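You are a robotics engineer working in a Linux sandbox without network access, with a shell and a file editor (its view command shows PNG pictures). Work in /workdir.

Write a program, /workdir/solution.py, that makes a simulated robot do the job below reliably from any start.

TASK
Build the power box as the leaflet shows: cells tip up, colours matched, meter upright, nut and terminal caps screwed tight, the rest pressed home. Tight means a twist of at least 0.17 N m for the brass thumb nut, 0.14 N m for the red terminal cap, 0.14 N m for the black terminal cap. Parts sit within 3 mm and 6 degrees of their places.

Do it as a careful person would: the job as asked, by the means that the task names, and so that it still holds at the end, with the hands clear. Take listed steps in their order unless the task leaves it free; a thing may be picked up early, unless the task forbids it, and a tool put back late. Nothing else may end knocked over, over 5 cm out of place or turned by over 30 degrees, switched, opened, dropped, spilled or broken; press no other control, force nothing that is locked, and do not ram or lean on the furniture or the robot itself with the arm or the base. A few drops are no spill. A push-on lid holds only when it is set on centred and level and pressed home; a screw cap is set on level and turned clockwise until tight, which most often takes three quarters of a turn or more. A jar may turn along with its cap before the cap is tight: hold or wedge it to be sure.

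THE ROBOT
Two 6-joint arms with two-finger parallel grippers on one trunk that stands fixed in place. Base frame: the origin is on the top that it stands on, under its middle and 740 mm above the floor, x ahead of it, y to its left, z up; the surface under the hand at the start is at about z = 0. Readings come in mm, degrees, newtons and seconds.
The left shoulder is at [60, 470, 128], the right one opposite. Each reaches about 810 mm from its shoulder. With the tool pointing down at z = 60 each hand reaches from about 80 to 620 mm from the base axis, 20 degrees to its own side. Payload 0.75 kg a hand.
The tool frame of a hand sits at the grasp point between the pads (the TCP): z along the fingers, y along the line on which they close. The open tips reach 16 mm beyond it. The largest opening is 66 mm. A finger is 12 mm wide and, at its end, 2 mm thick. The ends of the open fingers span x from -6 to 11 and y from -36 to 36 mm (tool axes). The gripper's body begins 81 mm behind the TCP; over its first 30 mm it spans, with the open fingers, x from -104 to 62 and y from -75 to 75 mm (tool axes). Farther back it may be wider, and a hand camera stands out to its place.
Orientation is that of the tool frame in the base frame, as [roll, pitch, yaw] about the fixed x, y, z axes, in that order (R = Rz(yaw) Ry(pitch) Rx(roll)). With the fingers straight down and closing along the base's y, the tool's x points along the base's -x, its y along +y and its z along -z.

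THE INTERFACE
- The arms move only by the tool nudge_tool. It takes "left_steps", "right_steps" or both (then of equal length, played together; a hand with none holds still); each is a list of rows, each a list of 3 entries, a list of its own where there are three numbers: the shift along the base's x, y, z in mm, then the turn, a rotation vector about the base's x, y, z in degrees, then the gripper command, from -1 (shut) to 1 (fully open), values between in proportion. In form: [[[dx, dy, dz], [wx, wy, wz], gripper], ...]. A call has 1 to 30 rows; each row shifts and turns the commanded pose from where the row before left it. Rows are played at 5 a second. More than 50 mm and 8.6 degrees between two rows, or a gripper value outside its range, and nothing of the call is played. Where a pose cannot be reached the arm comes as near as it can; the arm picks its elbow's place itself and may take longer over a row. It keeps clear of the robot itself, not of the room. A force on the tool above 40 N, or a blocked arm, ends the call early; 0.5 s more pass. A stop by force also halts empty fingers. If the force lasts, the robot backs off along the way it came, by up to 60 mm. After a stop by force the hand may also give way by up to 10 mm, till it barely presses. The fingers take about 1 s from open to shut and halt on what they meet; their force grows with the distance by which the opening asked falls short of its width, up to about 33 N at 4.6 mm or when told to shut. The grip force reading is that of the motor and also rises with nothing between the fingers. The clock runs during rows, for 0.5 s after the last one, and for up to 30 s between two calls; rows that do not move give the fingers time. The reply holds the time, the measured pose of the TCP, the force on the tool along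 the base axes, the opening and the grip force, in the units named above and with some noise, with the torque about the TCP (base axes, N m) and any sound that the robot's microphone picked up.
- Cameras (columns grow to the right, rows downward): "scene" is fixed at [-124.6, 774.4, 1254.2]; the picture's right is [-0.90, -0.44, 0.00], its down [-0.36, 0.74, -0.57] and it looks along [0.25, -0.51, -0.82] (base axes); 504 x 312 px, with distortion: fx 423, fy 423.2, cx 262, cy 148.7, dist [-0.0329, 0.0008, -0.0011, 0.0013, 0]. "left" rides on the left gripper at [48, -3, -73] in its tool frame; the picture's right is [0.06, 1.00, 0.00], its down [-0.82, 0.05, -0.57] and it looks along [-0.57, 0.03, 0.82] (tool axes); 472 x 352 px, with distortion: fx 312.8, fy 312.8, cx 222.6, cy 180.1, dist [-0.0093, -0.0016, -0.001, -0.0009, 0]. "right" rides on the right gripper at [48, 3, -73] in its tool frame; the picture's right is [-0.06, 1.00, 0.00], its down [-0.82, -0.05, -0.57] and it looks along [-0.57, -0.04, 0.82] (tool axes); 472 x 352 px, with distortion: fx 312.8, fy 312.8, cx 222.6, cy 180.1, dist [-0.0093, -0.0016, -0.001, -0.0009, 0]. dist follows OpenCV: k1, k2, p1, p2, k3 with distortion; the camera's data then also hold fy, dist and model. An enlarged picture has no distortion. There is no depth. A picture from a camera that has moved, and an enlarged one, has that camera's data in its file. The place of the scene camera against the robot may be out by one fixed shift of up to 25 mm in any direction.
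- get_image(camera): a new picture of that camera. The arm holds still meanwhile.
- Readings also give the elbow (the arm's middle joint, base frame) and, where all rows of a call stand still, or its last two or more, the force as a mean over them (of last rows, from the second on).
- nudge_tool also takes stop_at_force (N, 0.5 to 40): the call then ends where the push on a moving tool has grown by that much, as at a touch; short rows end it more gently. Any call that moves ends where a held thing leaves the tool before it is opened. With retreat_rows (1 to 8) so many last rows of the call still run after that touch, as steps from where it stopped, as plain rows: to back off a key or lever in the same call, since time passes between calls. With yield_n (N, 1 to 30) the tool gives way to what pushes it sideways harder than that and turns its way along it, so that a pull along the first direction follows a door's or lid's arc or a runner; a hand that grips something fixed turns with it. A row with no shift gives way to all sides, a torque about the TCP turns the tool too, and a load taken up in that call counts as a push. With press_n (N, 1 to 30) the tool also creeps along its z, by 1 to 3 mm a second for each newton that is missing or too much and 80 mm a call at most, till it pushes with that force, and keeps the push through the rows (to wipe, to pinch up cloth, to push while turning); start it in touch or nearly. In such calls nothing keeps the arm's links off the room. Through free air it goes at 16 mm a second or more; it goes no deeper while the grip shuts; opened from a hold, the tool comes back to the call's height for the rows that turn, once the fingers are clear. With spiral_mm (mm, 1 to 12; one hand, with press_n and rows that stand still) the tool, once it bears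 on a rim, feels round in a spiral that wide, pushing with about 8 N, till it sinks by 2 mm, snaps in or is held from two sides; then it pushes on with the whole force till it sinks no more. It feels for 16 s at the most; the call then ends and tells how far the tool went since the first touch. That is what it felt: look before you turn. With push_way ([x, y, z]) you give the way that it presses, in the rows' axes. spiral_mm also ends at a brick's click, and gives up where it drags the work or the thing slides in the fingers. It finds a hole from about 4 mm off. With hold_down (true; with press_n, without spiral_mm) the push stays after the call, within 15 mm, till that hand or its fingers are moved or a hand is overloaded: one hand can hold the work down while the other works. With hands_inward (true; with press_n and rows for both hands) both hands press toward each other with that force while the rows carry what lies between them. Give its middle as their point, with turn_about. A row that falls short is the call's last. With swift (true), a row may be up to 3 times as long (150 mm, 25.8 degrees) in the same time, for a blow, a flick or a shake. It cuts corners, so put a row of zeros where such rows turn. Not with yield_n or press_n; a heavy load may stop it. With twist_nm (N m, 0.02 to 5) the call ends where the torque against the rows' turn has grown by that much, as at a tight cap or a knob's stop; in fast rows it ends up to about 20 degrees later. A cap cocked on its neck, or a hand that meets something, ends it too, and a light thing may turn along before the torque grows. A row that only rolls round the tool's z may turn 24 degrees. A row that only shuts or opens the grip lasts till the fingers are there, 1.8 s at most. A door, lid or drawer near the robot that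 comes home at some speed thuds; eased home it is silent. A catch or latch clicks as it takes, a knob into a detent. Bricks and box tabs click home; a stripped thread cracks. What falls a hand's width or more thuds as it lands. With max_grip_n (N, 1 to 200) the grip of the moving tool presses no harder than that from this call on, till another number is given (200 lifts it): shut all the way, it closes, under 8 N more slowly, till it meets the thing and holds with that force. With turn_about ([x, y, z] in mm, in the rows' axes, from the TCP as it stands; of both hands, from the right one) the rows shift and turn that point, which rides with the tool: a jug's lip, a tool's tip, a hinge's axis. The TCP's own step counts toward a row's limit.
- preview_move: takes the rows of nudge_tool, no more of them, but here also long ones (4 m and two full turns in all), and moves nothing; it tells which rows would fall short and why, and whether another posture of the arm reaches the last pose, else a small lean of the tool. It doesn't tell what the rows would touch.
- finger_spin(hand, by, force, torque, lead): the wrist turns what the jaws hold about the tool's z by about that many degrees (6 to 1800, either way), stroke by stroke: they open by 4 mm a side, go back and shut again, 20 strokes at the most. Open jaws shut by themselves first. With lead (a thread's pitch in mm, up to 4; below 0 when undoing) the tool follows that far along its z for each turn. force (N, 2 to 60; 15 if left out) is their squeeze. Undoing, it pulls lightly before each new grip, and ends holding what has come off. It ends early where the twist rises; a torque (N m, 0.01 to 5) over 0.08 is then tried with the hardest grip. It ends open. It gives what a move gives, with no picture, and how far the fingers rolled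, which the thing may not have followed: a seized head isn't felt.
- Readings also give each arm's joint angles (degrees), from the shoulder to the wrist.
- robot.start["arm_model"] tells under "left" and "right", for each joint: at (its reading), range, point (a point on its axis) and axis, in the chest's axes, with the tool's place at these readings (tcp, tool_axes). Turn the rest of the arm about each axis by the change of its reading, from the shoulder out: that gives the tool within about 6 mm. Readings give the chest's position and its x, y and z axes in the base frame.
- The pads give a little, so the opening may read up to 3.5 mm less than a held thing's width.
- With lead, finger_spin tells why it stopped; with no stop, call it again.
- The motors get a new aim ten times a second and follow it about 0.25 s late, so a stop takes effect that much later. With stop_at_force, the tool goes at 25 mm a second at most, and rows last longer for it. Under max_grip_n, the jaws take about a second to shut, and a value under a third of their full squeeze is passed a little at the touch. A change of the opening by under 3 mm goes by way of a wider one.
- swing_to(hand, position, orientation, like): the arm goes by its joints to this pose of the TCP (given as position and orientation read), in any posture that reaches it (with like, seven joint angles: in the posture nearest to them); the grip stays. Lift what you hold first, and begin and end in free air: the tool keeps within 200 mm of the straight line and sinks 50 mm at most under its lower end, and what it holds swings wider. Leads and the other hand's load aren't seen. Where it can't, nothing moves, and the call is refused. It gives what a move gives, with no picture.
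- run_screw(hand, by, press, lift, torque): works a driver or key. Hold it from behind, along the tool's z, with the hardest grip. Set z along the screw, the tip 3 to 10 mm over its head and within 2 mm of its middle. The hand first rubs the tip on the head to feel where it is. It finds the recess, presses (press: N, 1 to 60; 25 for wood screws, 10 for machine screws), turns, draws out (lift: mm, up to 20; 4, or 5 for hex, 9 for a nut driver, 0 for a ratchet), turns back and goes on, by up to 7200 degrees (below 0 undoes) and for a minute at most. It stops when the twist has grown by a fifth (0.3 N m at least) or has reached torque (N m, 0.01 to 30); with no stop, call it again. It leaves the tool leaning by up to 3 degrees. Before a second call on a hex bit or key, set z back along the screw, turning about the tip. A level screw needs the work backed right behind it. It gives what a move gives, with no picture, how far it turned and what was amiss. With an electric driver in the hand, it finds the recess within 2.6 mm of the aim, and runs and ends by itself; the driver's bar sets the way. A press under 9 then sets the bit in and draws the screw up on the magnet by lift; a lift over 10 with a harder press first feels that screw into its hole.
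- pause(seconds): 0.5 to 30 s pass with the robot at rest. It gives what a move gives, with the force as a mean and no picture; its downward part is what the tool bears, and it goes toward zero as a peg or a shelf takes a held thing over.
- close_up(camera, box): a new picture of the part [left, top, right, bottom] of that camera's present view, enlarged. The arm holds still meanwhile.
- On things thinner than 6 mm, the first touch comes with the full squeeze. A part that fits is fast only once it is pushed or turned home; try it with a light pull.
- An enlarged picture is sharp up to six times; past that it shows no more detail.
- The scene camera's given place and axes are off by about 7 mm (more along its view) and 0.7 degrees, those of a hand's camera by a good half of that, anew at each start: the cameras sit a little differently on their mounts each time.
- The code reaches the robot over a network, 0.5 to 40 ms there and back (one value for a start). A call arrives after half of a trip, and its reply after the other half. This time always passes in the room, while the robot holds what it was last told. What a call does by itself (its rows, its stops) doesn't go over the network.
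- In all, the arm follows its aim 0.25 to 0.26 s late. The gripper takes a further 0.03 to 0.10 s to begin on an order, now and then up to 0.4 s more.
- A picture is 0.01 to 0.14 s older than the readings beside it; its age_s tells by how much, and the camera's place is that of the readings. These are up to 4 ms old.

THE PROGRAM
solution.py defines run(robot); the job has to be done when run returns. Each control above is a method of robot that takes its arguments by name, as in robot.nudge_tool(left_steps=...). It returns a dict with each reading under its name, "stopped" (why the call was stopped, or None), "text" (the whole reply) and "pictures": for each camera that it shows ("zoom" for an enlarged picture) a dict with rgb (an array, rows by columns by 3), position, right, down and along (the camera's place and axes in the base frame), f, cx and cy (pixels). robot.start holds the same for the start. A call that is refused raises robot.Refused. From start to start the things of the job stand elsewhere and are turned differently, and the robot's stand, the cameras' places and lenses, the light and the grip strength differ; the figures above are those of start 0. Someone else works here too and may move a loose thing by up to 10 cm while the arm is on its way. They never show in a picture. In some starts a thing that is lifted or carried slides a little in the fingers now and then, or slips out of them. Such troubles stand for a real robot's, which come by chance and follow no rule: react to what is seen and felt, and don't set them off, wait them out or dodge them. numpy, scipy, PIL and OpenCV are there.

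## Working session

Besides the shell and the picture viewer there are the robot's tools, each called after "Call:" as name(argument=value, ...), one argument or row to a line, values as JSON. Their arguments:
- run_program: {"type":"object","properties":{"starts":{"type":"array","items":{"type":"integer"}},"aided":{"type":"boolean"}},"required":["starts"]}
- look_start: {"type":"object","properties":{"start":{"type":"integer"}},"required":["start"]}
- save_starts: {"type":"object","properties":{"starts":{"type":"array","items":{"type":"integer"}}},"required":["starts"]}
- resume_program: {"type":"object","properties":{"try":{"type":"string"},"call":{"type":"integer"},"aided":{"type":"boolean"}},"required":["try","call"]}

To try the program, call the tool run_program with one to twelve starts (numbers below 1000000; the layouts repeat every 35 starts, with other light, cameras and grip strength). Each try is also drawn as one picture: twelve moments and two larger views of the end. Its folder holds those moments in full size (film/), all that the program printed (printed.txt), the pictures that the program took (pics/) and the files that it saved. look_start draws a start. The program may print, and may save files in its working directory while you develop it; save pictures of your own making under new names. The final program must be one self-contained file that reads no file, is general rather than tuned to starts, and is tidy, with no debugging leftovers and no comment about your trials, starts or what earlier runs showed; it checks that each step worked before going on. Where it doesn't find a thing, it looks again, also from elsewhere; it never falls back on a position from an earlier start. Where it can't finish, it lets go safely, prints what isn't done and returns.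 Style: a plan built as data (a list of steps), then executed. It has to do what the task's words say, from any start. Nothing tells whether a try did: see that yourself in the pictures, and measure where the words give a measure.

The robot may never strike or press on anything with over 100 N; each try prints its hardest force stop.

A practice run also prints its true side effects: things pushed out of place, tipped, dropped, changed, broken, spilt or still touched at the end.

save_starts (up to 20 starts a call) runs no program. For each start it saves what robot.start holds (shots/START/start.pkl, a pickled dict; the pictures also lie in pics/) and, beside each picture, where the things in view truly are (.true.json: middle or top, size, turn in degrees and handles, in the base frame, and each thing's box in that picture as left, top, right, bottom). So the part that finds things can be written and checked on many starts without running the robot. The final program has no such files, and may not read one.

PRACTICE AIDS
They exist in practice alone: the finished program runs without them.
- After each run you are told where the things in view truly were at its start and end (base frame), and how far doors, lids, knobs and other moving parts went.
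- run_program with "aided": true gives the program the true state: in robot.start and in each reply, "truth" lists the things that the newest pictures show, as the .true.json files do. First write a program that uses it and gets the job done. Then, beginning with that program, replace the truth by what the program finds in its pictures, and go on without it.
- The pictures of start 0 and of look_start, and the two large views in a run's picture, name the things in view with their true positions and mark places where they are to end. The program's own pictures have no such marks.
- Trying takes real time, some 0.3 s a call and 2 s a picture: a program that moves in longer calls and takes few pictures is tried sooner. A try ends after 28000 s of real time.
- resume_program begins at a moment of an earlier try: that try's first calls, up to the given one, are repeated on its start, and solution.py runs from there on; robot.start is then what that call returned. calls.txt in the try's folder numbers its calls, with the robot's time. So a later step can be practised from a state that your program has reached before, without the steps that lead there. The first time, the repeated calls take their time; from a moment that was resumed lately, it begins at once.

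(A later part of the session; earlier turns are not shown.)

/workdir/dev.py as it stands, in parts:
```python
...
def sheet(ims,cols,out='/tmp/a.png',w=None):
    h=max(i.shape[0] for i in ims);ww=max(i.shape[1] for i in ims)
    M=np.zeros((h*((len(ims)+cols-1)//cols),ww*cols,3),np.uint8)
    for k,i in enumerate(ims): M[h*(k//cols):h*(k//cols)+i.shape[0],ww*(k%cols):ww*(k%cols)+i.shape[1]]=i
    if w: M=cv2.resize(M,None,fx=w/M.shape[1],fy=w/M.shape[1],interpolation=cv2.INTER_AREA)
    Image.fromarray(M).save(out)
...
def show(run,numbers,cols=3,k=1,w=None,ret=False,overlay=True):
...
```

Call:
run_program(
  starts=[1,9,3,4,8,10,0,5,6,11],
  aided=true,
)

```text
start 1: the program ran to its end; ended at 309 s after 240 calls; force stops 1, the hardest at 40 N; side effects: none; picture: runs/014_start1/film.png
truly, at the start (base frame, mm): power box base middle [352.0, 8.0, 53.0], turned -94.0 degrees; battery cell middle [474.0, 313.0, 33.0], turned -118.0 degrees; battery cell middle [137.0, 320.0, 33.0], turned 171.0 degrees; battery cell middle [591.0, 337.0, 33.0], turned -126.0 degrees; battery cell middle [247.0, 49.0, 33.0], turned -28.0 degrees; battery cell middle [451.0, -1.0, 33.0], turned -97.0 degrees; battery cell middle [153.0, 104.0, 33.0], turned -67.0 degrees; contact plate middle [212.0, -157.0, 14.0], turned -85.0 degrees; brass thumb nut middle [241.0, -70.0, 8.0], turned 137.0 degrees; red fuse middle [342.0, 391.0, 5.0], turned -109.0 degrees; blue fuse middle [199.0, 195.0, 17.0], turned -51.0 degrees; relay middle [456.0, -116.0, 18.0], turned -165.0 degrees; relay middle [198.0, 93.0, 18.0], turned -33.0 degrees; finned charger middle [159.0, -28.0, 8.0], turned -32.0 degrees; power box hood middle [511.0, -340.0, 68.0],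 turned -96.0 degrees; volt meter middle [100.0, -266.0, 13.0], turned 14.0 degrees
truly, at the end (base frame, mm): power box base middle [352.0, 8.0, 53.0], turned -94.0 degrees; battery cell middle [327.0, 34.0, 53.0], turned -128.0 degrees; battery cell middle [137.0, 320.0, 33.0], turned 171.0 degrees; battery cell middle [591.0, 337.0, 33.0], turned -126.0 degrees; battery cell middle [330.0, 86.0, 53.0], turned 13.0 degrees; battery cell middle [384.0, 82.0, 53.0], turned 142.0 degrees; contact plate middle [355.0, 58.0, 89.0], turned -94.0 degrees; brass thumb nut middle [355.0, 58.0, 106.0], turned 11.0 degrees; red fuse middle [342.0, 391.0, 5.0], turned -109.0 degrees; blue fuse middle [199.0, 195.0, 17.0], turned -51.0 degrees; yellow fuse middle [155.0, 374.0, 17.0], turned -169.0 degrees; relay middle [456.0, -116.0, 18.0], turned -165.0 degrees; relay middle [198.0, 93.0, 18.0], turned -33.0 degrees; finned charger middle [159.0, -28.0, 8.0], turned -32.0 degrees; power box hood middle [511.0, -340.0, 68.0], turned -96.0 degrees; volt meter middle [100.0, -266.0, 13.0], turned 14.0 degrees

start 9: the program ran to its end; ended at 467 s after 238 calls; force stops 0; side effects: none; picture: runs/014_start9/film.png
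truly, at the start (base frame, mm): power box base middle [345.0, 40.0, 53.0], turned -90.0 degrees; battery cell middle [495.0, 324.0, 33.0], turned -92.0 degrees; battery cell middle [253.0, 19.0, 33.0], turned -49.0 degrees; battery cell middle [155.0, 365.0, 33.0], turned -123.0 degrees; battery cell middle [246.0, 143.0, 33.0], turned -39.0 degrees; battery cell middle [197.0, -50.0, 33.0], turned -151.0 degrees; contact plate middle [282.0, -147.0, 14.0], turned -101.0 degrees; brass thumb nut middle [296.0, -265.0, 8.0], turned 13.0 degrees; red fuse middle [275.0, 412.0, 17.0], turned -179.0 degrees; blue fuse middle [484.0, 227.0, 17.0], turned -47.0 degrees; yellow fuse middle [209.0, 415.0, 17.0], turned 154.0 degrees; relay middle [442.0, 155.0, 18.0], turned -178.0 degrees; relay middle [355.0, 246.0, 23.0], turned 75.0 degrees; finned charger middle [471.0, 83.0, 8.0], turned 140.0 degrees; power box hood middle [405.0, -190.0, 68.0], turned -99.0 degrees; volt meter middle [340.0, -355.0, 13.0], turned -148.0 degrees
truly, at the end (base frame, mm): power box base middle [344.0, 40.0, 53.0], turned -90.0 degrees; battery cell middle [495.0, 324.0, 33.0], turned -92.0 degrees; battery cell middle [362.0, 87.0, 47.0], turned 26.0 degrees; battery cell middle [317.0, 117.0, 53.0], turned -17.0 degrees; battery cell middle [155.0, 365.0, 33.0], turned -123.0 degrees; battery cell middle [371.0, 117.0, 53.0], turned 5.0 degrees; battery cell middle [317.0, 65.0, 53.0], turned -85.0 degrees; contact plate middle [343.0, 91.0, 89.0], turned -90.0 degrees; brass thumb nut middle [344.0, 91.0, 106.0], turned -5.0 degrees; red fuse middle [275.0, 412.0, 17.0], turned -179.0 degrees; blue fuse middle [484.0, 227.0, 17.0], turned -47.0 degrees; yellow fuse middle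 [209.0, 415.0, 17.0], turned 154.0 degrees; relay middle [442.0, 155.0, 18.0], turned -178.0 degrees; relay middle [355.0, 246.0, 23.0], turned 75.0 degrees; finned charger middle [471.0, 83.0, 8.0], turned 140.0 degrees; power box hood middle [405.0, -190.0, 68.0], turned -99.0 degrees

start 3: the program ran to its end; ended at 258 s after 221 calls; force stops 0; side effects: none; picture: runs/014_start3/film.png
truly, at the start (base frame, mm): power box base middle [347.0, 4.0, 53.0], turned 87.0 degrees; battery cell middle [48.0, 105.0, 33.0], turned 110.0 degrees; battery cell middle [246.0, 30.0, 33.0], turned -178.0 degrees; battery cell middle [193.0, 133.0, 33.0], turned 162.0 degrees; battery cell middle [70.0, 173.0, 33.0], turned -2.0 degrees; contact plate middle [186.0, -151.0, 14.0], turned -104.0 degrees; brass thumb nut middle [189.0, -2.0, 8.0], turned 25.0 degrees; red fuse middle [290.0, 397.0, 17.0], turned -66.0 degrees; blue fuse middle [237.0, 95.0, 17.0], turned 77.0 degrees; yellow fuse middle [398.0, 238.0, 17.0], turned -6.0 degrees; relay middle [322.0, 232.0, 24.0], turned -33.0 degrees; relay middle [473.0, 346.0, 18.0], turned 62.0 degrees; finned charger middle [130.0, 91.0, 8.0], turned -3.0 degrees; power box hood middle [490.0, -238.0, 68.0], turned 173.0 degrees; volt meter middle [91.0, -210.0, 13.0], turned 160.0 degrees; charging outlet middle [242.0, -263.0, 13.0], turned -124.0 degrees
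truly, at the end (base frame, mm): power box base middle [346.0, 4.0, 53.0], turned 87.0 degrees; battery cell middle [372.0, -23.0, 53.0], turned 143.0 degrees; battery cell middle [318.0, -19.0, 53.0], turned 62.0 degrees; battery cell middle [315.0, -71.0, 53.0], turned 129.0 degrees; battery cell middle [370.0, -74.0, 53.0], turned -107.0 degrees; battery cell middle [70.0, 173.0, 33.0], turned -2.0 degrees; contact plate middle [344.0, -46.0, 89.0], turned -92.0 degrees; brass thumb nut middle [344.0, -47.0, 106.0], turned -140.0 degrees; red fuse middle [290.0, 397.0, 17.0], turned -66.0 degrees; blue fuse middle [237.0, 95.0, 17.0], turned 77.0 degrees; yellow fuse middle [398.0, 238.0, 17.0], turned -6.0 degrees; relay middle [322.0, 232.0, 24.0], turned -33.0 degrees; relay middle [473.0, 346.0, 18.0], turned 62.0 degrees; finned charger middle [130.0, 91.0, 8.0], turned -3.0 degrees; power box hood middle [490.0, -238.0, 68.0], turned 173.0 degrees; volt meter middle [91.0, -210.0, 13.0], turned 160.0 degrees

start 4: the program ran to its end; ended at 286 s after 246 calls; force stops 0; side effects: none; picture: runs/014_start4/film.png
truly, at the start (base frame, mm): power box base middle [343.0, -24.0, 53.0], turned -89.0 degrees; battery cell middle [276.0, 370.0, 33.0], turned 124.0 degrees; battery cell middle [386.0, 395.0, 33.0], turned -101.0 degrees; battery cell middle [296.0, 294.0, 38.0], turned 34.0 degrees; battery cell middle [332.0, 117.0, 9.0], turned 0.0 degrees; battery cell middle [160.0, 335.0, 33.0], turned -90.0 degrees; battery cell middle [382.0, 290.0, 38.0], turned 9.0 degrees; contact plate middle [263.0, -231.0, 14.0], turned -99.0 degrees; brass thumb nut middle [167.0, -322.0, 8.0], turned 157.0 degrees; red fuse middle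 [433.0, 209.0, 22.0], turned -123.0 degrees; blue fuse middle [481.0, 232.0, 17.0], turned -175.0 degrees; yellow fuse middle [206.0, 13.0, 17.0], turned -9.0 degrees; relay middle [164.0, 32.0, 18.0], turned 128.0 degrees; relay middle [453.0, 107.0, 18.0], turned 72.0 degrees; finned charger middle [453.0, 27.0, 8.0], turned 161.0 degrees; power box hood middle [495.0, -410.0, 68.0], turned -54.0 degrees
truly, at the end (base frame, mm): power box base middle [342.0, -22.0, 53.0], turned -89.0 degrees; battery cell middle [276.0, 370.0, 33.0], turned 124.0 degrees; battery cell middle [386.0, 395.0, 33.0], turned -101.0 degrees; battery cell middle [296.0, 294.0, 38.0], turned 34.0 degrees; battery cell middle [332.0, 117.0, 9.0], turned 0.0 degrees; battery cell middle [382.0, 290.0, 38.0], turned 9.0 degrees; contact plate middle [263.0, -231.0, 14.0], turned -99.0 degrees; brass thumb nut middle [167.0, -322.0, 8.0], turned 157.0 degrees; red fuse middle [317.0, -29.0, 39.0], turned -91.0 degrees; blue fuse middle [320.0, -40.0, 36.0], turned 91.0 degrees; yellow fuse middle [317.0, -71.0, 38.0], turned 91.0 degrees; relay middle [369.0, -66.0, 40.0], turned -179.0 degrees; relay middle [368.0, -33.0, 40.0], turned -87.0 degrees; finned charger middle [143.0, -90.0, 33.0], turned 61.0 degrees; power box hood middle [495.0, -410.0, 68.0], turned -54.0 degrees; volt meter middle [112.0, -203.0, 13.0], turned -41.0 degrees

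start 8: the program ran to its end; ended at 218 s after 214 calls; force stops 0; side effects: none; picture: runs/014_start8/film.png
truly, at the start (base frame, mm): power box base middle [345.0, 42.0, 53.0], turned -90.0 degrees; battery cell middle [288.0, 461.0, 33.0], turned 145.0 degrees; battery cell middle [212.0, 207.0, 9.0], turned 91.0 degrees; battery cell middle [341.0, 356.0, 38.0], turned 180.0 degrees; battery cell middle [357.0, 455.0, 33.0], turned 132.0 degrees; battery cell middle [244.0, 43.0, 33.0], turned -76.0 degrees; battery cell middle [539.0, 312.0, 33.0], turned -125.0 degrees; contact plate middle [240.0, -176.0, 14.0], turned -97.0 degrees; brass thumb nut middle [145.0, 45.0, 8.0], turned -94.0 degrees; red fuse middle [202.0, 285.0, 17.0], turned -60.0 degrees; blue fuse middle [395.0, 409.0, 17.0], turned -108.0 degrees; yellow fuse middle [520.0, 440.0, 17.0], turned -84.0 degrees; relay middle [451.0, 58.0, 18.0], turned -71.0 degrees; relay middle [136.0, 184.0, 18.0], turned -30.0 degrees; finned charger middle [477.0, 362.0, 11.0], turned -180.0 degrees; power box hood middle [410.0, -187.0, 68.0], turned -91.0 degrees
truly, at the end (base frame, mm): power box base middle [345.0, 42.0, 53.0], turned -90.0 degrees; battery cell middle [288.0, 461.0, 33.0], turned 145.0 degrees; battery cell middle [212.0, 207.0, 9.0], turned 91.0 degrees; battery cell middle [341.0, 356.0, 38.0], turned 180.0 degrees; battery cell middle [357.0, 455.0, 33.0], turned 132.0 degrees; battery cell middle [244.0, 43.0, 33.0], turned -76.0 degrees; battery cell middle [539.0, 312.0, 33.0], turned -125.0 degrees; contact plate middle [240.0, -176.0, 14.0], turned -97.0 degrees; brass thumb nut middle [145.0, 45.0, 8.0], turned -94.0 degrees; red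 fuse middle [319.0, 35.0, 38.0], turned -89.0 degrees; blue fuse middle [319.0, 14.0, 38.0], turned -89.0 degrees; yellow fuse middle [319.0, -7.0, 38.0], turned -90.0 degrees; relay middle [371.0, 31.0, 40.0], turned 0.0 degrees; relay middle [371.0, -2.0, 40.0], turned -89.0 degrees; finned charger middle [477.0, 362.0, 11.0], turned -180.0 degrees; power box hood middle [410.0, -187.0, 68.0], turned -91.0 degrees

start 10: the program ran to its end; ended at 244 s after 232 calls; force stops 0; side effects: none; picture: runs/014_start10/film.png
truly, at the start (base frame, mm): power box base middle [239.0, -71.0, 53.0], turned -179.0 degrees; battery cell middle [551.0, 274.0, 33.0], turned -63.0 degrees; battery cell middle [116.0, 200.0, 33.0], turned 36.0 degrees; battery cell middle [314.0, 110.0, 33.0], turned 134.0 degrees; battery cell middle [488.0, 150.0, 33.0], turned 85.0 degrees; battery cell middle [207.0, 327.0, 33.0], turned 25.0 degrees; battery cell middle [383.0, 160.0, 38.0], turned 179.0 degrees; contact plate middle [250.0, -193.0, 14.0], turned -90.0 degrees; brass thumb nut middle [356.0, -184.0, 8.0], turned -156.0 degrees; red fuse middle [314.0, 45.0, 17.0], turned 109.0 degrees; blue fuse middle [92.0, 96.0, 17.0], turned -42.0 degrees; yellow fuse middle [301.0, 381.0, 17.0], turned 165.0 degrees; relay middle [432.0, -69.0, 18.0], turned 97.0 degrees; relay middle [358.0, 108.0, 18.0], turned -66.0 degrees; finned charger middle [178.0, 121.0, 8.0], turned -87.0 degrees; power box hood middle [472.0, -346.0, 68.0], turned -117.0 degrees
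truly, at the end (base frame, mm): power box base middle [239.0, -71.0, 53.0], turned -179.0 degrees; battery cell middle [551.0, 274.0, 33.0], turned -63.0 degrees; battery cell middle [314.0, 110.0, 33.0], turned 134.0 degrees; battery cell middle [488.0, 150.0, 33.0], turned 85.0 degrees; battery cell middle [207.0, 327.0, 33.0], turned 25.0 degrees; battery cell middle [383.0, 160.0, 38.0], turned 179.0 degrees; contact plate middle [250.0, -193.0, 14.0], turned -90.0 degrees; brass thumb nut middle [356.0, -184.0, 8.0], turned -156.0 degrees; red fuse middle [232.0, -44.0, 38.0], turned 1.0 degrees; blue fuse middle [211.0, -44.0, 38.0], turned 0.0 degrees; yellow fuse middle [190.0, -45.0, 38.0], turned -179.0 degrees; relay middle [228.0, -98.0, 41.0], turned 1.0 degrees; relay middle [195.0, -97.0, 40.0], turned -179.0 degrees; finned charger middle [178.0, 121.0, 8.0], turned -87.0 degrees; power box hood middle [472.0, -346.0, 68.0], turned -117.0 degrees; volt meter middle [187.0, -315.0, 13.0], turned -53.0 degrees

start 0: the program ran to its end; ended at 170 s after 146 calls; force stops 0; side effects: none; picture: runs/014_start0/film.png
truly, at the start (base frame, mm): power box base middle [360.0, -29.0, 53.0], turned -89.0 degrees; battery cell middle [239.0, 62.0, 33.0], turned 71.0 degrees; battery cell middle [370.0, 309.0, 38.0], turned 142.0 degrees; battery cell middle [101.0, 184.0, 33.0], turned 83.0 degrees; battery cell middle [111.0, -69.0, 33.0], turned -42.0 degrees; contact plate middle [234.0, -86.0, 14.0], turned -98.0 degrees; brass thumb nut middle [458.0, 11.0, 8.0], turned -93.0 degrees; red fuse middle [465.0, 307.0, 17.0], turned -48.0 degrees; blue fuse middle [216.0, -1.0, 17.0], turned -49.0 degrees; yellow fuse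 middle [220.0, 105.0, 17.0], turned 139.0 degrees; relay middle [97.0, 130.0, 18.0], turned -140.0 degrees; relay middle [295.0, 398.0, 18.0], turned 44.0 degrees; finned charger middle [210.0, 402.0, 8.0], turned 95.0 degrees; power box hood middle [391.0, -274.0, 68.0], turned -90.0 degrees; volt meter middle [295.0, -342.0, 13.0], turned 140.0 degrees; charging outlet middle [491.0, -414.0, 13.0], turned -158.0 degrees
truly, at the end (base frame, mm): power box base middle [360.0, -29.0, 53.0], turned -89.0 degrees; battery cell middle [239.0, 62.0, 33.0], turned 71.0 degrees; battery cell middle [370.0, 309.0, 38.0], turned 142.0 degrees; battery cell middle [195.0, 254.0, 33.0], turned 93.0 degrees; battery cell middle [101.0, 184.0, 33.0], turned 83.0 degrees; battery cell middle [216.0, 156.0, 33.0], turned 106.0 degrees; battery cell middle [111.0, -69.0, 33.0], turned -42.0 degrees; contact plate middle [234.0, -86.0, 14.0], turned -98.0 degrees; brass thumb nut middle [458.0, 11.0, 8.0], turned -93.0 degrees; blue fuse middle [216.0, -1.0, 17.0], turned -49.0 degrees; yellow fuse middle [220.0, 105.0, 17.0], turned 139.0 degrees; relay middle [97.0, 130.0, 18.0], turned -140.0 degrees; relay middle [295.0, 398.0, 18.0], turned 44.0 degrees; finned charger middle [210.0, 402.0, 8.0], turned 95.0 degrees; power box hood middle [387.0, -280.0, 68.0], turned -92.0 degrees; volt meter middle [413.0, -354.0, 103.0], turned -84.0 degrees

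start 5: the program ran to its end; ended at 137 s after 127 calls; force stops 0; side effects: none; picture: runs/014_start5/film.png
truly, at the start (base frame, mm): power box base middle [273.0, -79.0, 53.0], turned -85.0 degrees; battery cell middle [119.0, 307.0, 33.0], turned 34.0 degrees; battery cell middle [238.0, 318.0, 9.0], turned 179.0 degrees; battery cell middle [51.0, 203.0, 33.0], turned 30.0 degrees; battery cell middle [382.0, 234.0, 38.0], turned 72.0 degrees; battery cell middle [167.0, 200.0, 33.0], turned -73.0 degrees; battery cell middle [129.0, 251.0, 33.0], turned -65.0 degrees; contact plate middle [246.0, -285.0, 14.0], turned -93.0 degrees; red fuse middle [397.0, 56.0, 17.0], turned 64.0 degrees; blue fuse middle [369.0, -18.0, 17.0], turned -1.0 degrees; yellow fuse middle [145.0, -83.0, 17.0], turned -63.0 degrees; relay middle [124.0, 16.0, 18.0], turned 122.0 degrees; relay middle [416.0, 8.0, 18.0], turned -174.0 degrees; finned charger middle [325.0, 334.0, 8.0], turned 115.0 degrees; power box hood middle [371.0, -326.0, 68.0], turned -82.0 degrees; volt meter middle [91.0, -122.0, 13.0], turned 11.0 degrees
truly, at the end (base frame, mm): power box base middle [272.0, -79.0, 53.0], turned -85.0 degrees; battery cell middle [119.0, 307.0, 33.0], turned 34.0 degrees; battery cell middle [238.0, 318.0, 9.0], turned 179.0 degrees; battery cell middle [51.0, 203.0, 33.0], turned 30.0 degrees; battery cell middle [382.0, 234.0, 38.0], turned 72.0 degrees; battery cell middle [167.0, 200.0, 33.0], turned -73.0 degrees; battery cell middle [129.0, 251.0, 33.0], turned -65.0 degrees; contact plate middle [246.0, -285.0, 14.0], turned -93.0 degrees; red fuse middle [397.0, 56.0, 17.0], turned 64.0 degrees; blue fuse middle [369.0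, -18.0, 17.0], turned -1.0 degrees; yellow fuse middle [145.0, -83.0, 17.0], turned -63.0 degrees; relay middle [124.0, 16.0, 18.0], turned 122.0 degrees; relay middle [416.0, 8.0, 18.0], turned -174.0 degrees; finned charger middle [325.0, 334.0, 8.0], turned 115.0 degrees; power box hood middle [272.0, -80.0, 80.0], turned -85.0 degrees; volt meter middle [306.0, -151.0, 115.0], turned -73.0 degrees

start 6: the program ran to its end; ended at 134 s after 126 calls; force stops 1, the hardest at 40 N; side effects: none; picture: runs/014_start6/film.png
truly, at the start (base frame, mm): power box base middle [345.0, -10.0, 53.0], turned -90.0 degrees; battery cell middle [153.0, 159.0, 33.0], turned 34.0 degrees; battery cell middle [453.0, 45.0, 33.0], turned -55.0 degrees; battery cell middle [368.0, 202.0, 38.0], turned -155.0 degrees; battery cell middle [232.0, 404.0, 33.0], turned 115.0 degrees; battery cell middle [304.0, 311.0, 38.0], turned 85.0 degrees; battery cell middle [215.0, 122.0, 33.0], turned 81.0 degrees; contact plate middle [322.0, -174.0, 14.0], turned -92.0 degrees; brass thumb nut middle [187.0, -107.0, 8.0], turned -114.0 degrees; blue fuse middle [366.0, 388.0, 15.0], turned 5.0 degrees; yellow fuse middle [61.0, 254.0, 17.0], turned 32.0 degrees; relay middle [493.0, 333.0, 18.0], turned -119.0 degrees; relay middle [303.0, 385.0, 18.0], turned 97.0 degrees; finned charger middle [162.0, 9.0, 8.0], turned 4.0 degrees; power box hood middle [478.0, -348.0, 68.0], turned -32.0 degrees; volt meter middle [241.0, 74.0, 13.0], turned -75.0 degrees
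truly, at the end (base frame, mm): power box base middle [345.0, -10.0, 53.0], turned -90.0 degrees; battery cell middle [153.0, 159.0, 33.0], turned 34.0 degrees; battery cell middle [453.0, 45.0, 33.0], turned -55.0 degrees; battery cell middle [368.0, 202.0, 38.0], turned -155.0 degrees; battery cell middle [232.0, 404.0, 33.0], turned 115.0 degrees; battery cell middle [304.0, 311.0, 38.0], turned 85.0 degrees; battery cell middle [215.0, 122.0, 33.0], turned 81.0 degrees; contact plate middle [322.0, -174.0, 14.0], turned -92.0 degrees; brass thumb nut middle [187.0, -107.0, 8.0], turned -114.0 degrees; blue fuse middle [366.0, 388.0, 15.0], turned 5.0 degrees; yellow fuse middle [61.0, 254.0, 17.0], turned 32.0 degrees; relay middle [493.0, 333.0, 18.0], turned -119.0 degrees; relay middle [303.0, 385.0, 18.0], turned 97.0 degrees; finned charger middle [162.0, 9.0, 8.0], turned 4.0 degrees; power box hood middle [345.0, -11.0, 81.0], turned -91.0 degrees; volt meter middle [372.0, -85.0, 116.0], turned -96.0 degrees

start 11: the program ran to its end; ended at 118 s after 94 calls; force stops 1, the hardest at 40 N; side effects: none; picture: runs/014_start11/film.png
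truly, at the start (base frame, mm): power box base middle [364.0, -1.0, 53.0], turned -93.0 degrees; battery cell middle [429.0, 414.0, 38.0], turned 89.0 degrees; battery cell middle [364.0, 188.0, 33.0], turned 60.0 degrees; battery cell middle [265.0, 236.0, 38.0], turned -71.0 degrees; battery cell middle [51.0, 269.0, 33.0], turned -133.0 degrees; battery cell middle [274.0, 188.0, 33.0], turned -132.0 degrees; battery cell middle [248.0, 76.0, 33.0], turned 149.0 degrees; contact plate middle [224.0, -147.0, 14.0], turned -106.0 degrees; brass thumb nut middle [141.0, -114.0, 8.0], turned -68.0 degrees; red fuse middle [126.0, 27.0, 17.0], turned -1.0 degrees; blue fuse middle [244.0, 139.0, 17.0], turned 9.0 degrees; yellow fuse middle [185.0, 58.0, 17.0], turned 146.0 degrees; relay middle [159.0, 216.0, 18.0], turned 144.0 degrees; relay middle [188.0, 306.0, 18.0], turned 95.0 degrees; finned charger middle [182.0, 135.0, 8.0], turned 161.0 degrees; power box hood middle [410.0, -272.0, 68.0], turned -21.0 degrees
truly, at the end (base frame, mm): power box base middle [364.0, -1.0, 53.0], turned -93.0 degrees; battery cell middle [429.0, 414.0, 38.0], turned 89.0 degrees; battery cell middle [364.0, 188.0, 33.0], turned 60.0 degrees; battery cell middle [265.0, 236.0, 38.0], turned -71.0 degrees; battery cell middle [51.0, 269.0, 33.0], turned -133.0 degrees; battery cell middle [274.0, 188.0, 33.0], turned -132.0 degrees; battery cell middle [248.0, 76.0, 33.0], turned 149.0 degrees; contact plate middle [224.0, -147.0, 14.0], turned -106.0 degrees; brass thumb nut middle [141.0, -114.0, 8.0], turned -68.0 degrees; red fuse middle [126.0, 27.0, 17.0], turned -1.0 degrees; blue fuse middle [244.0, 139.0, 17.0], turned 9.0 degrees; yellow fuse middle [185.0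, 58.0, 17.0], turned 146.0 degrees; relay middle [159.0, 216.0, 18.0], turned 144.0 degrees; relay middle [188.0, 306.0, 18.0], turned 95.0 degrees; finned charger middle [182.0, 135.0, 8.0], turned 161.0 degrees; power box hood middle [364.0, -1.0, 80.0], turned -94.0 degrees
```

```bash
cd /workdir; for s in 1 9 3 4 8 10 0 5 6 11; do echo "--$s"; cat runs/014_start$s/log.txt | awk '/=====/{split($0,a,"\047");printf "\n%s:",a[2]} /SUNK [0-9]/{printf " S%.0f",$5} /spiralled/{printf " sp%s",$6} /put/{printf " put"} /heard/{h=$0;sub(/.*heard: /,"",h);printf " <%s>",substr(h,1,8)} /pushed/{printf " p%s",$4} /FAILED/{$1="";$2="";printf "%s",substr($0,1,110)}' | sed 's/p3 p6 p10 p14 p18 p22/p../; s/p10 p14 p18 p22//'; echo; done | grep -v '^$' | grep -v "min() "; grep -h -A1 calib runs/014_start0/log.txt | cut -c1-600;  grep -h "^.*\['base'" runs/014_start{0,5}/log.txt | cut -c1-900
```

```text
--1
cell: S-1 sp13.3 p3 p6 p10 p14 p18
cell: S2 sp-2.2 p3
cell: S3 p3 p6
cell: S5 p3 p6
plate: S-0 sp0.1 p3 p6 p10 p14 p18
nut: S1 sp-0.4
--9
cell: S5 p3 p6
cell: S5 p3 p6
cell: S-2 sp11.4 p3 p6
cell: S4 p3 p6
plate: S3 p..
nut: put S1 sp1.4
--3
cell: S-0 sp-5.8 p3
cell: S5 p3 p6
cell: S10 p3
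cell: S4 p3
plate: S1 sp-1.0 p..
nut: S9
--4
charger: put  FAILED the charger is not where it was
red fuse: S5 <snap> p..
blue fuse: S-1 sp-2.0 p..
yellow fuse: S0 <snap / s> sp3.8 p..
relay: S4 p3 <snap> p6 
relay: S5 p3 <snap> p6 
--8
charger:  FAILED the charger is not where it was
red fuse: S0 <snap / s> sp2.0 p..
blue fuse: S2 <snap / s> sp1.8 p..
yellow fuse: S4 <snap> p..
relay: S5 p3 <snap> p6 
relay: S3 p3 <snap> p6 
--10
charger:  FAILED no free way for the left arm
red fuse: S1 sp5.3 p3 <snap> p6 
blue fuse: S-1 <snap / s> sp1.4 p..
yellow fuse: S0 <snap / s> sp3.0 p..
relay: S3 p3 <snap> p6 
relay: S2 <snap / s> sp0.6 p..
--0
hood:  FAILED the right arm was stopped: stopped in row 8 (right hand): the held thing left the tool; the commanded
outlet: S-0 sp14.9 S1 <snap / s> sp1.1 p..
meter: S5 p3 <snap> p6 
--5
hood: S6 p3 <snap> p6 
meter: S4 p3 <snap, po> p6 
--6
hood: S-0 <snap / s> sp-0.4 p3 p6 p10 p14 p18
meter: <pop / st> S4 p3 <snap / s> p6 
--11
hood: S2 sp1.7 p3 p6 p10 p14 <snap / s>
  50   65.0 calib [1.03 0.58 0.79 2.16 1.5  0.66 1.09 1.3  0.25 0.7 ] [ 1.16 -0.   -0.44 -3.67  0.06 -1.66  0.5   0.15  0.26  0.04 -0.01 -0.   -1.72 -0.55 -1.78 -0.3  -0.19 -0.19] [ 1.43  0.28 -0.31 -4.31 -0.52 -5.79 -0.1  -0.1   0.26 -0.03  0.01 -0.01 -1.5  -0.43  5.14  0.02 -0.11  0.04]
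  50   65.0 []
  50   65.0 ['base', 'cell', 'cell', 'cell', 'cell', 'plate', 'nut', 'red fuse', 'blue fuse', 'yellow fuse', 'relay', 'relay', 'charger', 'hood', 'meter', 'outlet', 'cell', 'cell'] {('contact plate', (80.0, 60.0, 8.0)), ('volt meter', (36.0, 36.0, 26.0)), ('relay', (25.0, 25.0, 36.0)), ('power box hood', (200.0, 110.0, 136.0)), ('battery cell', (18.0, 18.0, 65.0)), ('charging outlet', (36.0, 36.0, 26.0)), ('yellow fuse', (9.0, 29.0, 33.0)), ('red fuse', (9.0, 29.0, 33.0)), ('blue fuse', (9.0, 29.0, 33.0)), ('finned charger', (16.0, 66.0, 55.0)), ('brass thumb nut', (25.0, 25.0, 15.0)), ('power box base', (210.0, 122.0, 106.0))}
  50   64.5 ['base', 'cell', 'cell', 'cell', 'cell', 'cell', 'cell', 'plate', 'red fuse', 'blue fuse', 'yellow fuse', 'relay', 'relay', 'charger', 'hood', 'meter', 'nut'] {('blue fuse', (9.0, 29.0, 33.0)), ('contact plate', (80.0, 60.0, 8.0)), ('volt meter', (36.0, 36.0, 26.0)), ('yellow fuse', (9.0, 29.0, 33.0)), ('red fuse', (9.0, 29.0, 33.0)), ('finned charger', (16.0, 66.0, 55.0)), ('relay', (25.0, 25.0, 36.0)), ('power box base', (210.0, 122.0, 106.0)), ('power box hood', (200.0, 110.0, 136.0)), ('brass thumb nut', (25.0, 25.0, 15.0)), ('battery cell', (18.0, 18.0, 65.0))}
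```

```bash
cd /workdir && for s in 1 9 3; do W=420 ./lg 014_start$s "part='nut'" | grep -E "over|SUNK|finger|spun|TRUTH|gripped"; done
```

```text
 215  244.6   gripped 23.8 of 25
 226  252.4   over [1.9 1.0 19.2 | 1.0 -0.5 0.0]
 228  254.4   SUNK 0 0.99 [-0.8 -1.4 12.0 | 0.4 0.2 0.0]
 229  254.4   TRUTH nut [-1.08 -0.63 12.  ] yaw 151.0 tilt 2 [105.0, 121.0] carrier [352.0, 7.0, 53.0] -94.0 {}
 232  272.9   TRUTH nut [ 0.91 -0.5   5.  ] yaw 151.0 tilt 0 [99.0, 114.0] carrier [352.0, 8.0, 53.0] -94.0 {}
 233  273.8   SUNK more [2.8 1.3 -0.4 | 1.1 -0.6 -0.7]
 235  305.8       > finger {'hand': 'left', 'by': 900, 'force': 25, 'torque': 0.255, 'lead': 1.0} [362.47  62.4  113.67] F [ 3.9 -4.7  3.8] M [0.23, 0.31, 0.02] w 24.1 22.1 STOP the arm has no room for the strokes stops so far: 1, the hardest at 40 N / fingers rolled: 143.0 / strokes: 5 / stopped: the arm has no room for the strokes
 235  305.8   spun [-2.8 -2.8 -0.1 | 2.2 1.2 -169.3]
 236  305.8   TRUTH nut [ 0.91 -0.5   5.  ] yaw 11.0 tilt 0 [99.0, 114.0] carrier [352.0, 8.0, 53.0] -94.0 {}
 240  308.7   TRUTH nut [ 0.91 -0.5   5.  ] yaw 11.0 tilt 0 [99.0, 114.0] carrier [352.0, 8.0, 53.0] -94.0 {}
 198  209.2   gripped 23.6 of 25
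 212  228.5   gripped 23.8 of 25
 220  234.0   over [0.6 0.2 15.9 | -0.2 -0.3 -0.2]
 222  236.0   SUNK 0 0.75 [-1.9 -1.9 12.3 | -0.7 0.4 -0.2]
 223  236.0   TRUTH nut [-2. -4. 13.] yaw 98.0 tilt 2 [106.0, 122.0] carrier [345.0, 40.0, 53.0] -90.0 {}
 226  243.8   TRUTH nut [-0. -1.  6.] yaw 90.0 tilt 11 [96.0, 118.0] carrier [345.0, 40.0, 53.0] -90.0 {}
 227  244.8   SUNK more [0.4 1.0 1.4 | 0.1 -0.3 0.3]
 229  315.2       > finger {'hand': 'left', 'by': 900, 'force': 25, 'torque': 0.255, 'lead': 1.0} [347.2   88.39 120.68] F [-1.4  1.9  2.4] M [-0.02, -0.14, -0.02] w 65.5 0.0  fingers rolled: 231.0 / strokes: 5
 229  315.2   spun [-0.9 -1.0 6.1 | -1.1 -2.1 178.4]
 230  315.2   TRUTH nut [-0.  0.  5.] yaw -140.0 tilt 0 [99.0, 114.0] carrier [345.0, 40.0, 53.0] -90.0 {}
 231  393.6       > finger {'hand': 'left', 'by': 900, 'force': 25, 'torque': 0.255, 'lead': 1.0} [347.99  90.   114.86] F [-1.7  2.2  1.9] M [-0.09, -0.13, -0.03] w 65.9 0.1  fingers rolled: 165.0 / strokes: 5
 231  393.6   spun [-2.9 -0.3 0.3 | -1.1 -3.1 -179.5]
 232  393.6   TRUTH nut [-0.  0.  5.] yaw 56.0 tilt 0 [98.0, 113.0] carrier [344.0, 40.0, 53.0] -90.0 {}
 233  464.2       > finger {'hand': 'left', 'by': 900, 'force': 25, 'torque': 0.255, 'lead': 1.0} [348.    88.83 124.  ] F [-1.1  2.   0.9] M [-0.06, -0.16, -0.02] w 66.1 0.1  fingers rolled: 62.0 / strokes: 3
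 233  464.2   spun [-2.0 -0.1 9.5 | -1.4 -3.8 178.0]
 234  464.2   TRUTH nut [-0.  0.  5.] yaw -5.0 tilt 0 [98.0, 113.0] carrier [344.0, 40.0, 53.0] -90.0 {}
 238  467.1   TRUTH nut [-0.  0.  5.] yaw -5.0 tilt 0 [98.0, 113.0] carrier [344.0, 40.0, 53.0] -90.0 {}
 203  218.7   gripped 23.6 of 25
 210  223.5   over [0.5 0.1 16.8 | -0.1 0.0 0.1]
 212  225.5   SUNK 0 8.51 [0.1 -0.6 4.5 | 0.4 0.9 0.3]
 213  225.5   TRUTH nut [-0.03 -0.67  5.  ] yaw 0.0 tilt 0 [99.0, 114.0] carrier [346.0, 4.0, 53.0] 87.0 {}
 214  226.4   SUNK more [0.1 -0.6 4.2 | -0.0 -0.0 0.2]
 216  255.1       > finger {'hand': 'right', 'by': 900, 'force': 25, 'torque': 0.255, 'lead': 1.0} [342.38 -43.78 117.92] F [ -7.2 -10.4   0.4] M [0.21, -0.38, 0.05] w 23.6 21.1 STOP the arm has no room for the strokes fingers rolled: 143.0 / strokes: 5 / stopped: the arm has no room for the strokes
 216  255.1   spun [-0.5 0.7 3.6 | -0.0 -0.2 -167.3]
 217  255.1   TRUTH nut [-0.03 -0.67  5.  ] yaw -140.0 tilt 0 [99.0, 114.0] carrier [346.0, 4.0, 53.0] 87.0 {}
 221  257.6   TRUTH nut [-0.03 -0.67  5.  ] yaw -140.0 tilt 0 [99.0, 114.0] carrier [346.0, 4.0, 53.0] 87.0 {}
```

```bash
cd /workdir && W=260 ./lg 014_start0 "part='hood'" "FAILED"; W=330 ./lg 014_start11 "part='hood'" "part='knob" | grep -v -E "sight|travel" | tail -32;  W=330 ./lg 014_start6 "part='meter'" "part='red" | grep -E "heard|TRUTH|gripped"; W=330 ./lg 014_start5 "part='meter'" "part='red" | grep -E "heard|TRUTH"
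```

```text
  50   65.0 ===== Step(part='hood', onto='base', place=(0, 0, 12), depth=8, twist=None)
  50   65.0 route hood 32 [('right', '[392.7 -277.6 138.0 | -180.0 4.0 -180.0]', '[361.7 -32.6 150.0 | -180.0 4.0 -178.7]')]
  50   65.0   travel right [29.73  2.84 96.16  2.16 78.14 37.35] level 0 slack 8.48
  51   70.9       > r{8} [ 390.06 -281.35  174.98] F [0.7 0.6 4.2] M [-0.2, 0.21, 0.04] w 24.2 0.2  
  52   70.9   locate hood view 28 0.57 [394.1 -277.2 -0.6 | -0.0 0.1 -89.6] was [393.4 -277.6 0.0 | 0.0 0.0 -90.0]
  53   71.8       > r{1} [ 394.28 -276.95  166.46] F [ 0.3 -0.5  4.8] M [-0.22, 0.16, 0.01] w 24.2 0.1  
  54   73.1       > r{4} [ 393.31 -277.26  140.62] F [1.1 0.5 4.9] M [-0.13, 0.27, 0.03] w 24.2 0.0  
  56   73.8   locate hood view 29 0.52 [394.5 -276.9 -0.6 | 0.1 0.1 -89.7] was [394.1 -277.2 -0.6 | -0.0 0.1 -89.6]
  57   74.8       > r{1} [ 393.3  -277.35  136.69] F [-5.2 -3.9  1.4] M [0.3, -0.31, 0.01] w 11.7 32.7  
  57   74.8   gripped 11.7 of 12
  57   74.8   travel right [ 55.22  40.17  31.53   0.98 107.    60.25] level 70 slack 0.68
  58   77.0       > r{10} [ 406.95 -114.51  213.32] F [14.9 12.3  5.5] M [0.07, 0.24, -0.02] w 0.0 24.6 STOP stopped in row 8 (right hand): the held thing left the tool; the commanded pose is now the measured one stopped in row 8 (right hand): the held thing l
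  58   77.0 FAILED the right arm was stopped: stopped in row 8 (right hand): the held thing left the tool; the commanded pose is now the measured one
  55   69.4   locate hood view 29 0.42 [409.3 -273.5 0.6 | 0.1 -0.1 -21.6] was [409.7 -273.6 0.7 | 0.1 -0.2 -21.6]
  56   70.5       > r{1} [ 407.38 -276.26  138.28] F [-1.8 -0.9  3. ] M [-0.04, -0.14, -0.04] w 11.5 32.9  
  56   70.5   gripped 11.5 of 12
  57   74.5       > r{17} [363.75  -0.36 204.56] F [ -8.7 -18.1  -9.6] M [0.22, -0.33, 0.02] w 11.5 33.0  
  58   74.5   gauge view 30 0.45 192 [ 0.89  0.13 -0.17  0.06  0.02 -0.24] [40.6 0.5 131.7 | 161.9 -0.2 -89.8]
  60   75.3       > r{1} [363.61   0.8  193.85] F [12.8 28.   3.9] M [-0.3, 0.02, -0.11] w 11.5 32.4  
  61   76.6       > r{4} [360.56  -2.86 160.75] F [12.1 26.7  1.3] M [-0.37, 0.05, -0.09] w 11.5 33.2  
  67   80.2   over [1.8 -1.1 10.9 | 0.7 -0.2 0.2]
  68   81.3       > r{3} [359.78  -4.05 157.86] F [ 2.6  8.  -0.2] M [-0.38, -0.03, -0.14] w 11.5 33.1  
  68   81.3   sunk [3.9 -2.2 8.1 | 0.5 -0.5 -0.1]
  69   82.2       > r{2} [359.02  -5.22 156.22] F [ 9.4 21.   7.7] M [-0.11, -0.03, -0.06] w 11.5 33.4  
  69   82.2   SUNK 0 1.51 [5.5 -3.6 6.5 | 0.2 -0.6 -0.6]
  70   82.2   TRUTH hood [ 4.26 -4.78  8.  ] yaw -94.0 tilt 0 [20.0, 156.0] carrier [364.0, -1.0, 53.0] -93.0 {}
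  71   83.0       > r{1} [358.82  -5.42 156.22] F [ 8.9 18.1 -1.4] M [0.0, -0.18, 0.08] w 11.5 32.7  
  72  100.3       > r{10, 'press_n': 8, 'spiral_mm': 4, 'push_way': [0, 0, -1]} [353.77  -0.45 151.35] F [-13.8 -20.6  11.1] M [-0.16, 0.22, 0.14] w 11.5 33.2  the right tool went since the first touch: [-4.7, 5.1, -4.9]
  72  100.3   spiralled [-2.2 -6.6 1.7 | 1.2 0.8 -2.1]
  73  100.3   TRUTH hood [-0.68 -6.04  4.  ] yaw -95.0 tilt 4 [12.0, 156.0] carrier [364.0, -1.0, 53.0] -93.0 {}
  74  101.2       > r{2} [354.78   0.04 150.95] F [-12.  -20.1  15.7] M [0.12, 0.41, 0.28] w 11.5 33.1  
  74  101.2   pushed 3 [-2.7 -5.7 1.3 | 1.2 0.8 -2.0]
  75  102.1       > r{2} [355.08   0.03 150.95] F [-13.1 -18.4  20.4] M [-0.28, 0.32, 0.07] w 11.5 32.7  
  75  102.1   pushed 6 [-2.8 -5.4 1.3 | 1.2 0.8 -2.0]
  76  103.0       > r{2} [355.67   0.13 150.85] F [-13.8 -23.1  22.8] M [0.08, 0.42, 0.17] w 11.5 33.4  
  76  103.0   pushed 10 [-2.5 -4.8 1.2 | 1.2 0.6 -2.0]
  77  103.0   TRUTH hood [-0.74 -5.05  4.  ] yaw -95.0 tilt 3 [12.0, 156.0] carrier [364.0, -1.0, 53.0] -93.0 {}
  78  104.0       > r{2} [355.87   0.23 150.85] F [-10.8 -12.9  31. ] M [-0.46, 0.74, -0.09] w 11.5 33.0  
  78  104.0   pushed 14 [-2.6 -4.6 1.2 | 1.2 0.6 -2.0]
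  79  105.4       > r{2} [356.09   0.51 151.03] F [ 6.8 18.2  8.9] M [-0.52, 0.45, -0.22] w 11.5 32.7 STOP stopped in row 2 (right hand): the force on the tool passed its limit at 40 N (the readings are from after the stop); the commanded pose is now the measured one stops so far: 1, the hardest at 40 N / stopped in row 2 (right
  80  106.1       > r{1} [356.1    0.51 151.03] F [ 6.6 17.4  8.2] M [-0.48, 0.39, -0.18] w 11.5 33.0  stops so far: 1, the hardest at 40 N
  81  107.3       > r{1} [355.69   0.62 150.25] F [4.8 9.4 3.4] M [-0.25, 0.18, -0.08] w 15.7 0.1  heard: snap / stops so far: 1, the hardest at 40 N
  82  108.8       > r{5} [354.92   0.78 193.97] F [ -9.2 -19.6  -7.2] M [0.26, -0.28, 0.08] w 15.7 0.0  stops so far: 1, the hardest at 40 N
  84  108.8   TRUTH hood [0. 0. 0.] yaw -94.0 tilt 0 [12.0, 148.0] carrier [364.0, -1.0, 53.0] -93.0 {}
  84  108.8 ===== Step(part='knob', onto='hood', place=(36, 0, 104), depth=12, twist=None)
 100  113.2   gripped 34.3 of 36
 109  120.9       > r{2} [369.29 -87.96 146.65] F [2.2 3.9 4.5] M [0.16, -0.23, 0.05] w 34.3 32.7  heard: pop / stops so far: 1, the hardest at 40 N
 110  120.9   TRUTH meter [ 0.52  0.3  11.  ] yaw -96.0 tilt 4 [111.0, 139.0] carrier [345.0, -10.0, 80.0] -91.0 {}
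 112  122.7       > r{2} [368.41 -88.73 137.25] F [2.1 3.5 5.6] M [0.34, -0.42, 0.27] w 34.3 33.2  heard: snap / stops so far: 1, the hardest at 40 N
 114  123.6   TRUTH meter [-0.09  0.3   1.3 ] yaw -96.0 tilt 1 [102.0, 129.0] carrier [345.0, -11.0, 81.0] -91.0 {}
 122  129.6   TRUTH meter [-0.48  0.29  1.  ] yaw -96.0 tilt 0 [103.0, 129.0] carrier [345.0, -11.0, 81.0] -91.0 {}
 111  122.2   TRUTH meter [ 0.69 -0.4  11.  ] yaw -73.0 tilt 1 [112.0, 138.0] carrier [272.0, -79.0, 80.0] -85.0 {}
 113  124.2       > r{2} [ 311.56 -153.1   141.08] F [ 4.   5.2 12.2] M [-0.31, 0.04, 0.03] w 34.5 23.0  heard: snap, pop
 115  125.1   TRUTH meter [0.78 0.59 1.  ] yaw -73.0 tilt 0 [102.0, 128.0] carrier [272.0, -79.0, 80.0] -85.0 {}
 123  131.2   TRUTH meter [-0.31 -0.32  1.  ] yaw -73.0 tilt 0 [102.0, 128.0] carrier [272.0, -80.0, 80.0] -85.0 {}
```

```bash
cd /workdir && W=150 ./lg 014_start6 "part='hood'" "pushed 6 .*xx" | grep -E "TRUTH|over|sunk|SUNK|spiralled" ; W=130 ./lg 014_start5 "part='hood'" | grep -E "TRUTH|over|sunk|SUNK|spiralled|pushed (3|6|22)|heard"; cat > /tmp/t.py <<'E'
from dev import *
ims=show('014_start0',[28,29],ret=True)+show('014_start11',[30,32],ret=True)+show('014_start5',[32,41],ret=True)
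sheet(ims,3)
E
./py /tmp/t.py
```

```text
  71   86.1   over [1.3 0.6 10.4 | -0.0 0.2 -0.8]
  72   87.2   sunk [3.3 -0.3 9.6 | -0.1 -0.1 -0.7]
  73   88.1   SUNK 0 -0.14 [4.6 -1.5 8.1 | -0.4 -0.4 -0.7]
  74   88.1   TRUTH hood [ 4. -2.  9.] yaw -91.0 tilt 0 [20.0, 157.0] carrier [345.0, -10.0, 53.0] -90.0 {}
  76   92.6   spiralled [-3.1 2.7 -0.4 | 0.9 1.5 -0.4]
  77   92.6   TRUTH hood [0. 0. 0.] yaw -90.0 tilt 0 [12.0, 148.0] carrier [345.0, -10.0, 53.0] -90.0 {}
  81   95.4   TRUTH hood [0. 0. 0.] yaw -90.0 tilt 0 [12.0, 148.0] carrier [345.0, -10.0, 53.0] -90.0 {}
  89  101.7   TRUTH hood [0. 0. 0.] yaw -90.0 tilt 0 [12.0, 148.0] carrier [345.0, -10.0, 53.0] -90.0 {}
 107  118.8   over [0.1 -0.4 18.7 | -0.3 0.1 0.0]
 108  120.0   sunk [0.4 0.1 13.0 | -0.7 -0.2 -0.3]
 109  120.9   SUNK 0 4.43 [0.9 -0.3 10.6 | -1.2 -0.2 -0.7]
 110  120.9   TRUTH meter [ 0.52  0.3  11.  ] yaw -96.0 tilt 4 [111.0, 139.0] carrier [345.0, -10.0, 80.0] -91.0 {}
 114  123.6   TRUTH meter [-0.09  0.3   1.3 ] yaw -96.0 tilt 1 [102.0, 129.0] carrier [345.0, -11.0, 81.0] -91.0 {}
 122  129.6   TRUTH meter [-0.48  0.29  1.  ] yaw -96.0 tilt 0 [103.0, 129.0] carrier [345.0, -11.0, 81.0] -91.0 {}
  69   84.5   over [0.6 0.2 10.0 | 0.1 0.3 0.1]
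  70   85.4   sunk [1.2 1.1 6.0 | -0.1 -0.0 0.1]
  71   86.4   SUNK 0 5.66 [2.5 0.4 2.3 | -0.2 -0.4 0.1]
  72   86.4   TRUTH hood [ 1.   -0.09  3.  ] yaw -85.0 tilt 1 [14.0, 153.0] carrier [273.0, -79.0, 53.0] -85.0 {}
  73   87.3   pushed 3 [2.6 0.1 2.0 | -0.3 -0.4 0.1]
  74   88.3       > r{2} [277.84 -81.02 149.75] F [2.2 4.6 5.8] M [-0.42, 0.11, -0.02] w 11.7 22.5  heard: snap
  74   88.3   pushed 6 [0.2 -0.8 -1.0 | -0.3 -0.1 0.2]
  76   89.2   TRUTH hood [0. 0. 0.] yaw -85.0 tilt 0 [12.0, 148.0] carrier [272.0, -79.0, 53.0] -85.0 {}
  79   92.1   pushed 22 [-0.9 0.2 -1.2 | 0.1 0.5 0.1]
  84   95.8   TRUTH hood [0. 0. 0.] yaw -85.0 tilt 0 [12.0, 148.0] carrier [272.0, -79.0, 53.0] -85.0 {}
 108  120.1   over [-1.2 1.8 20.6 | 0.6 0.7 0.1]
 109  121.3   sunk [-1.2 1.6 14.6 | 0.1 0.0 0.0]
 110  122.2   SUNK 0 3.59 [1.2 -0.5 11.4 | -0.3 -0.4 0.0]
 111  122.2   TRUTH meter [ 0.69 -0.4  11.  ] yaw -73.0 tilt 1 [112.0, 138.0] carrier [272.0, -79.0, 80.0] -85.0 {}
 112  123.2   pushed 3 [1.1 -0.3 6.7 | -0.1 -0.2 -0.0]
 113  124.2       > r{2} [ 311.56 -153.1   141.08] F [ 4.   5.2 12.2] M [-0.31, 0.04, 0.03] w 34.5 23.0  heard: snap, pop
 113  124.2   pushed 6 [0.5 0.3 1.2 | 0.2 0.1 -0.1]
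 115  125.1   TRUTH meter [0.78 0.59 1.  ] yaw -73.0 tilt 0 [102.0, 128.0] carrier [272.0, -79.0, 80.0] -85.0 {}
 118  128.0   pushed 22 [0.7 -0.0 -1.0 | 0.4 0.2 -0.1]
 123  131.2   TRUTH meter [-0.31 -0.32  1.  ] yaw -73.0 tilt 0 [102.0, 128.0] carrier [272.0, -80.0, 80.0] -85.0 {}
```

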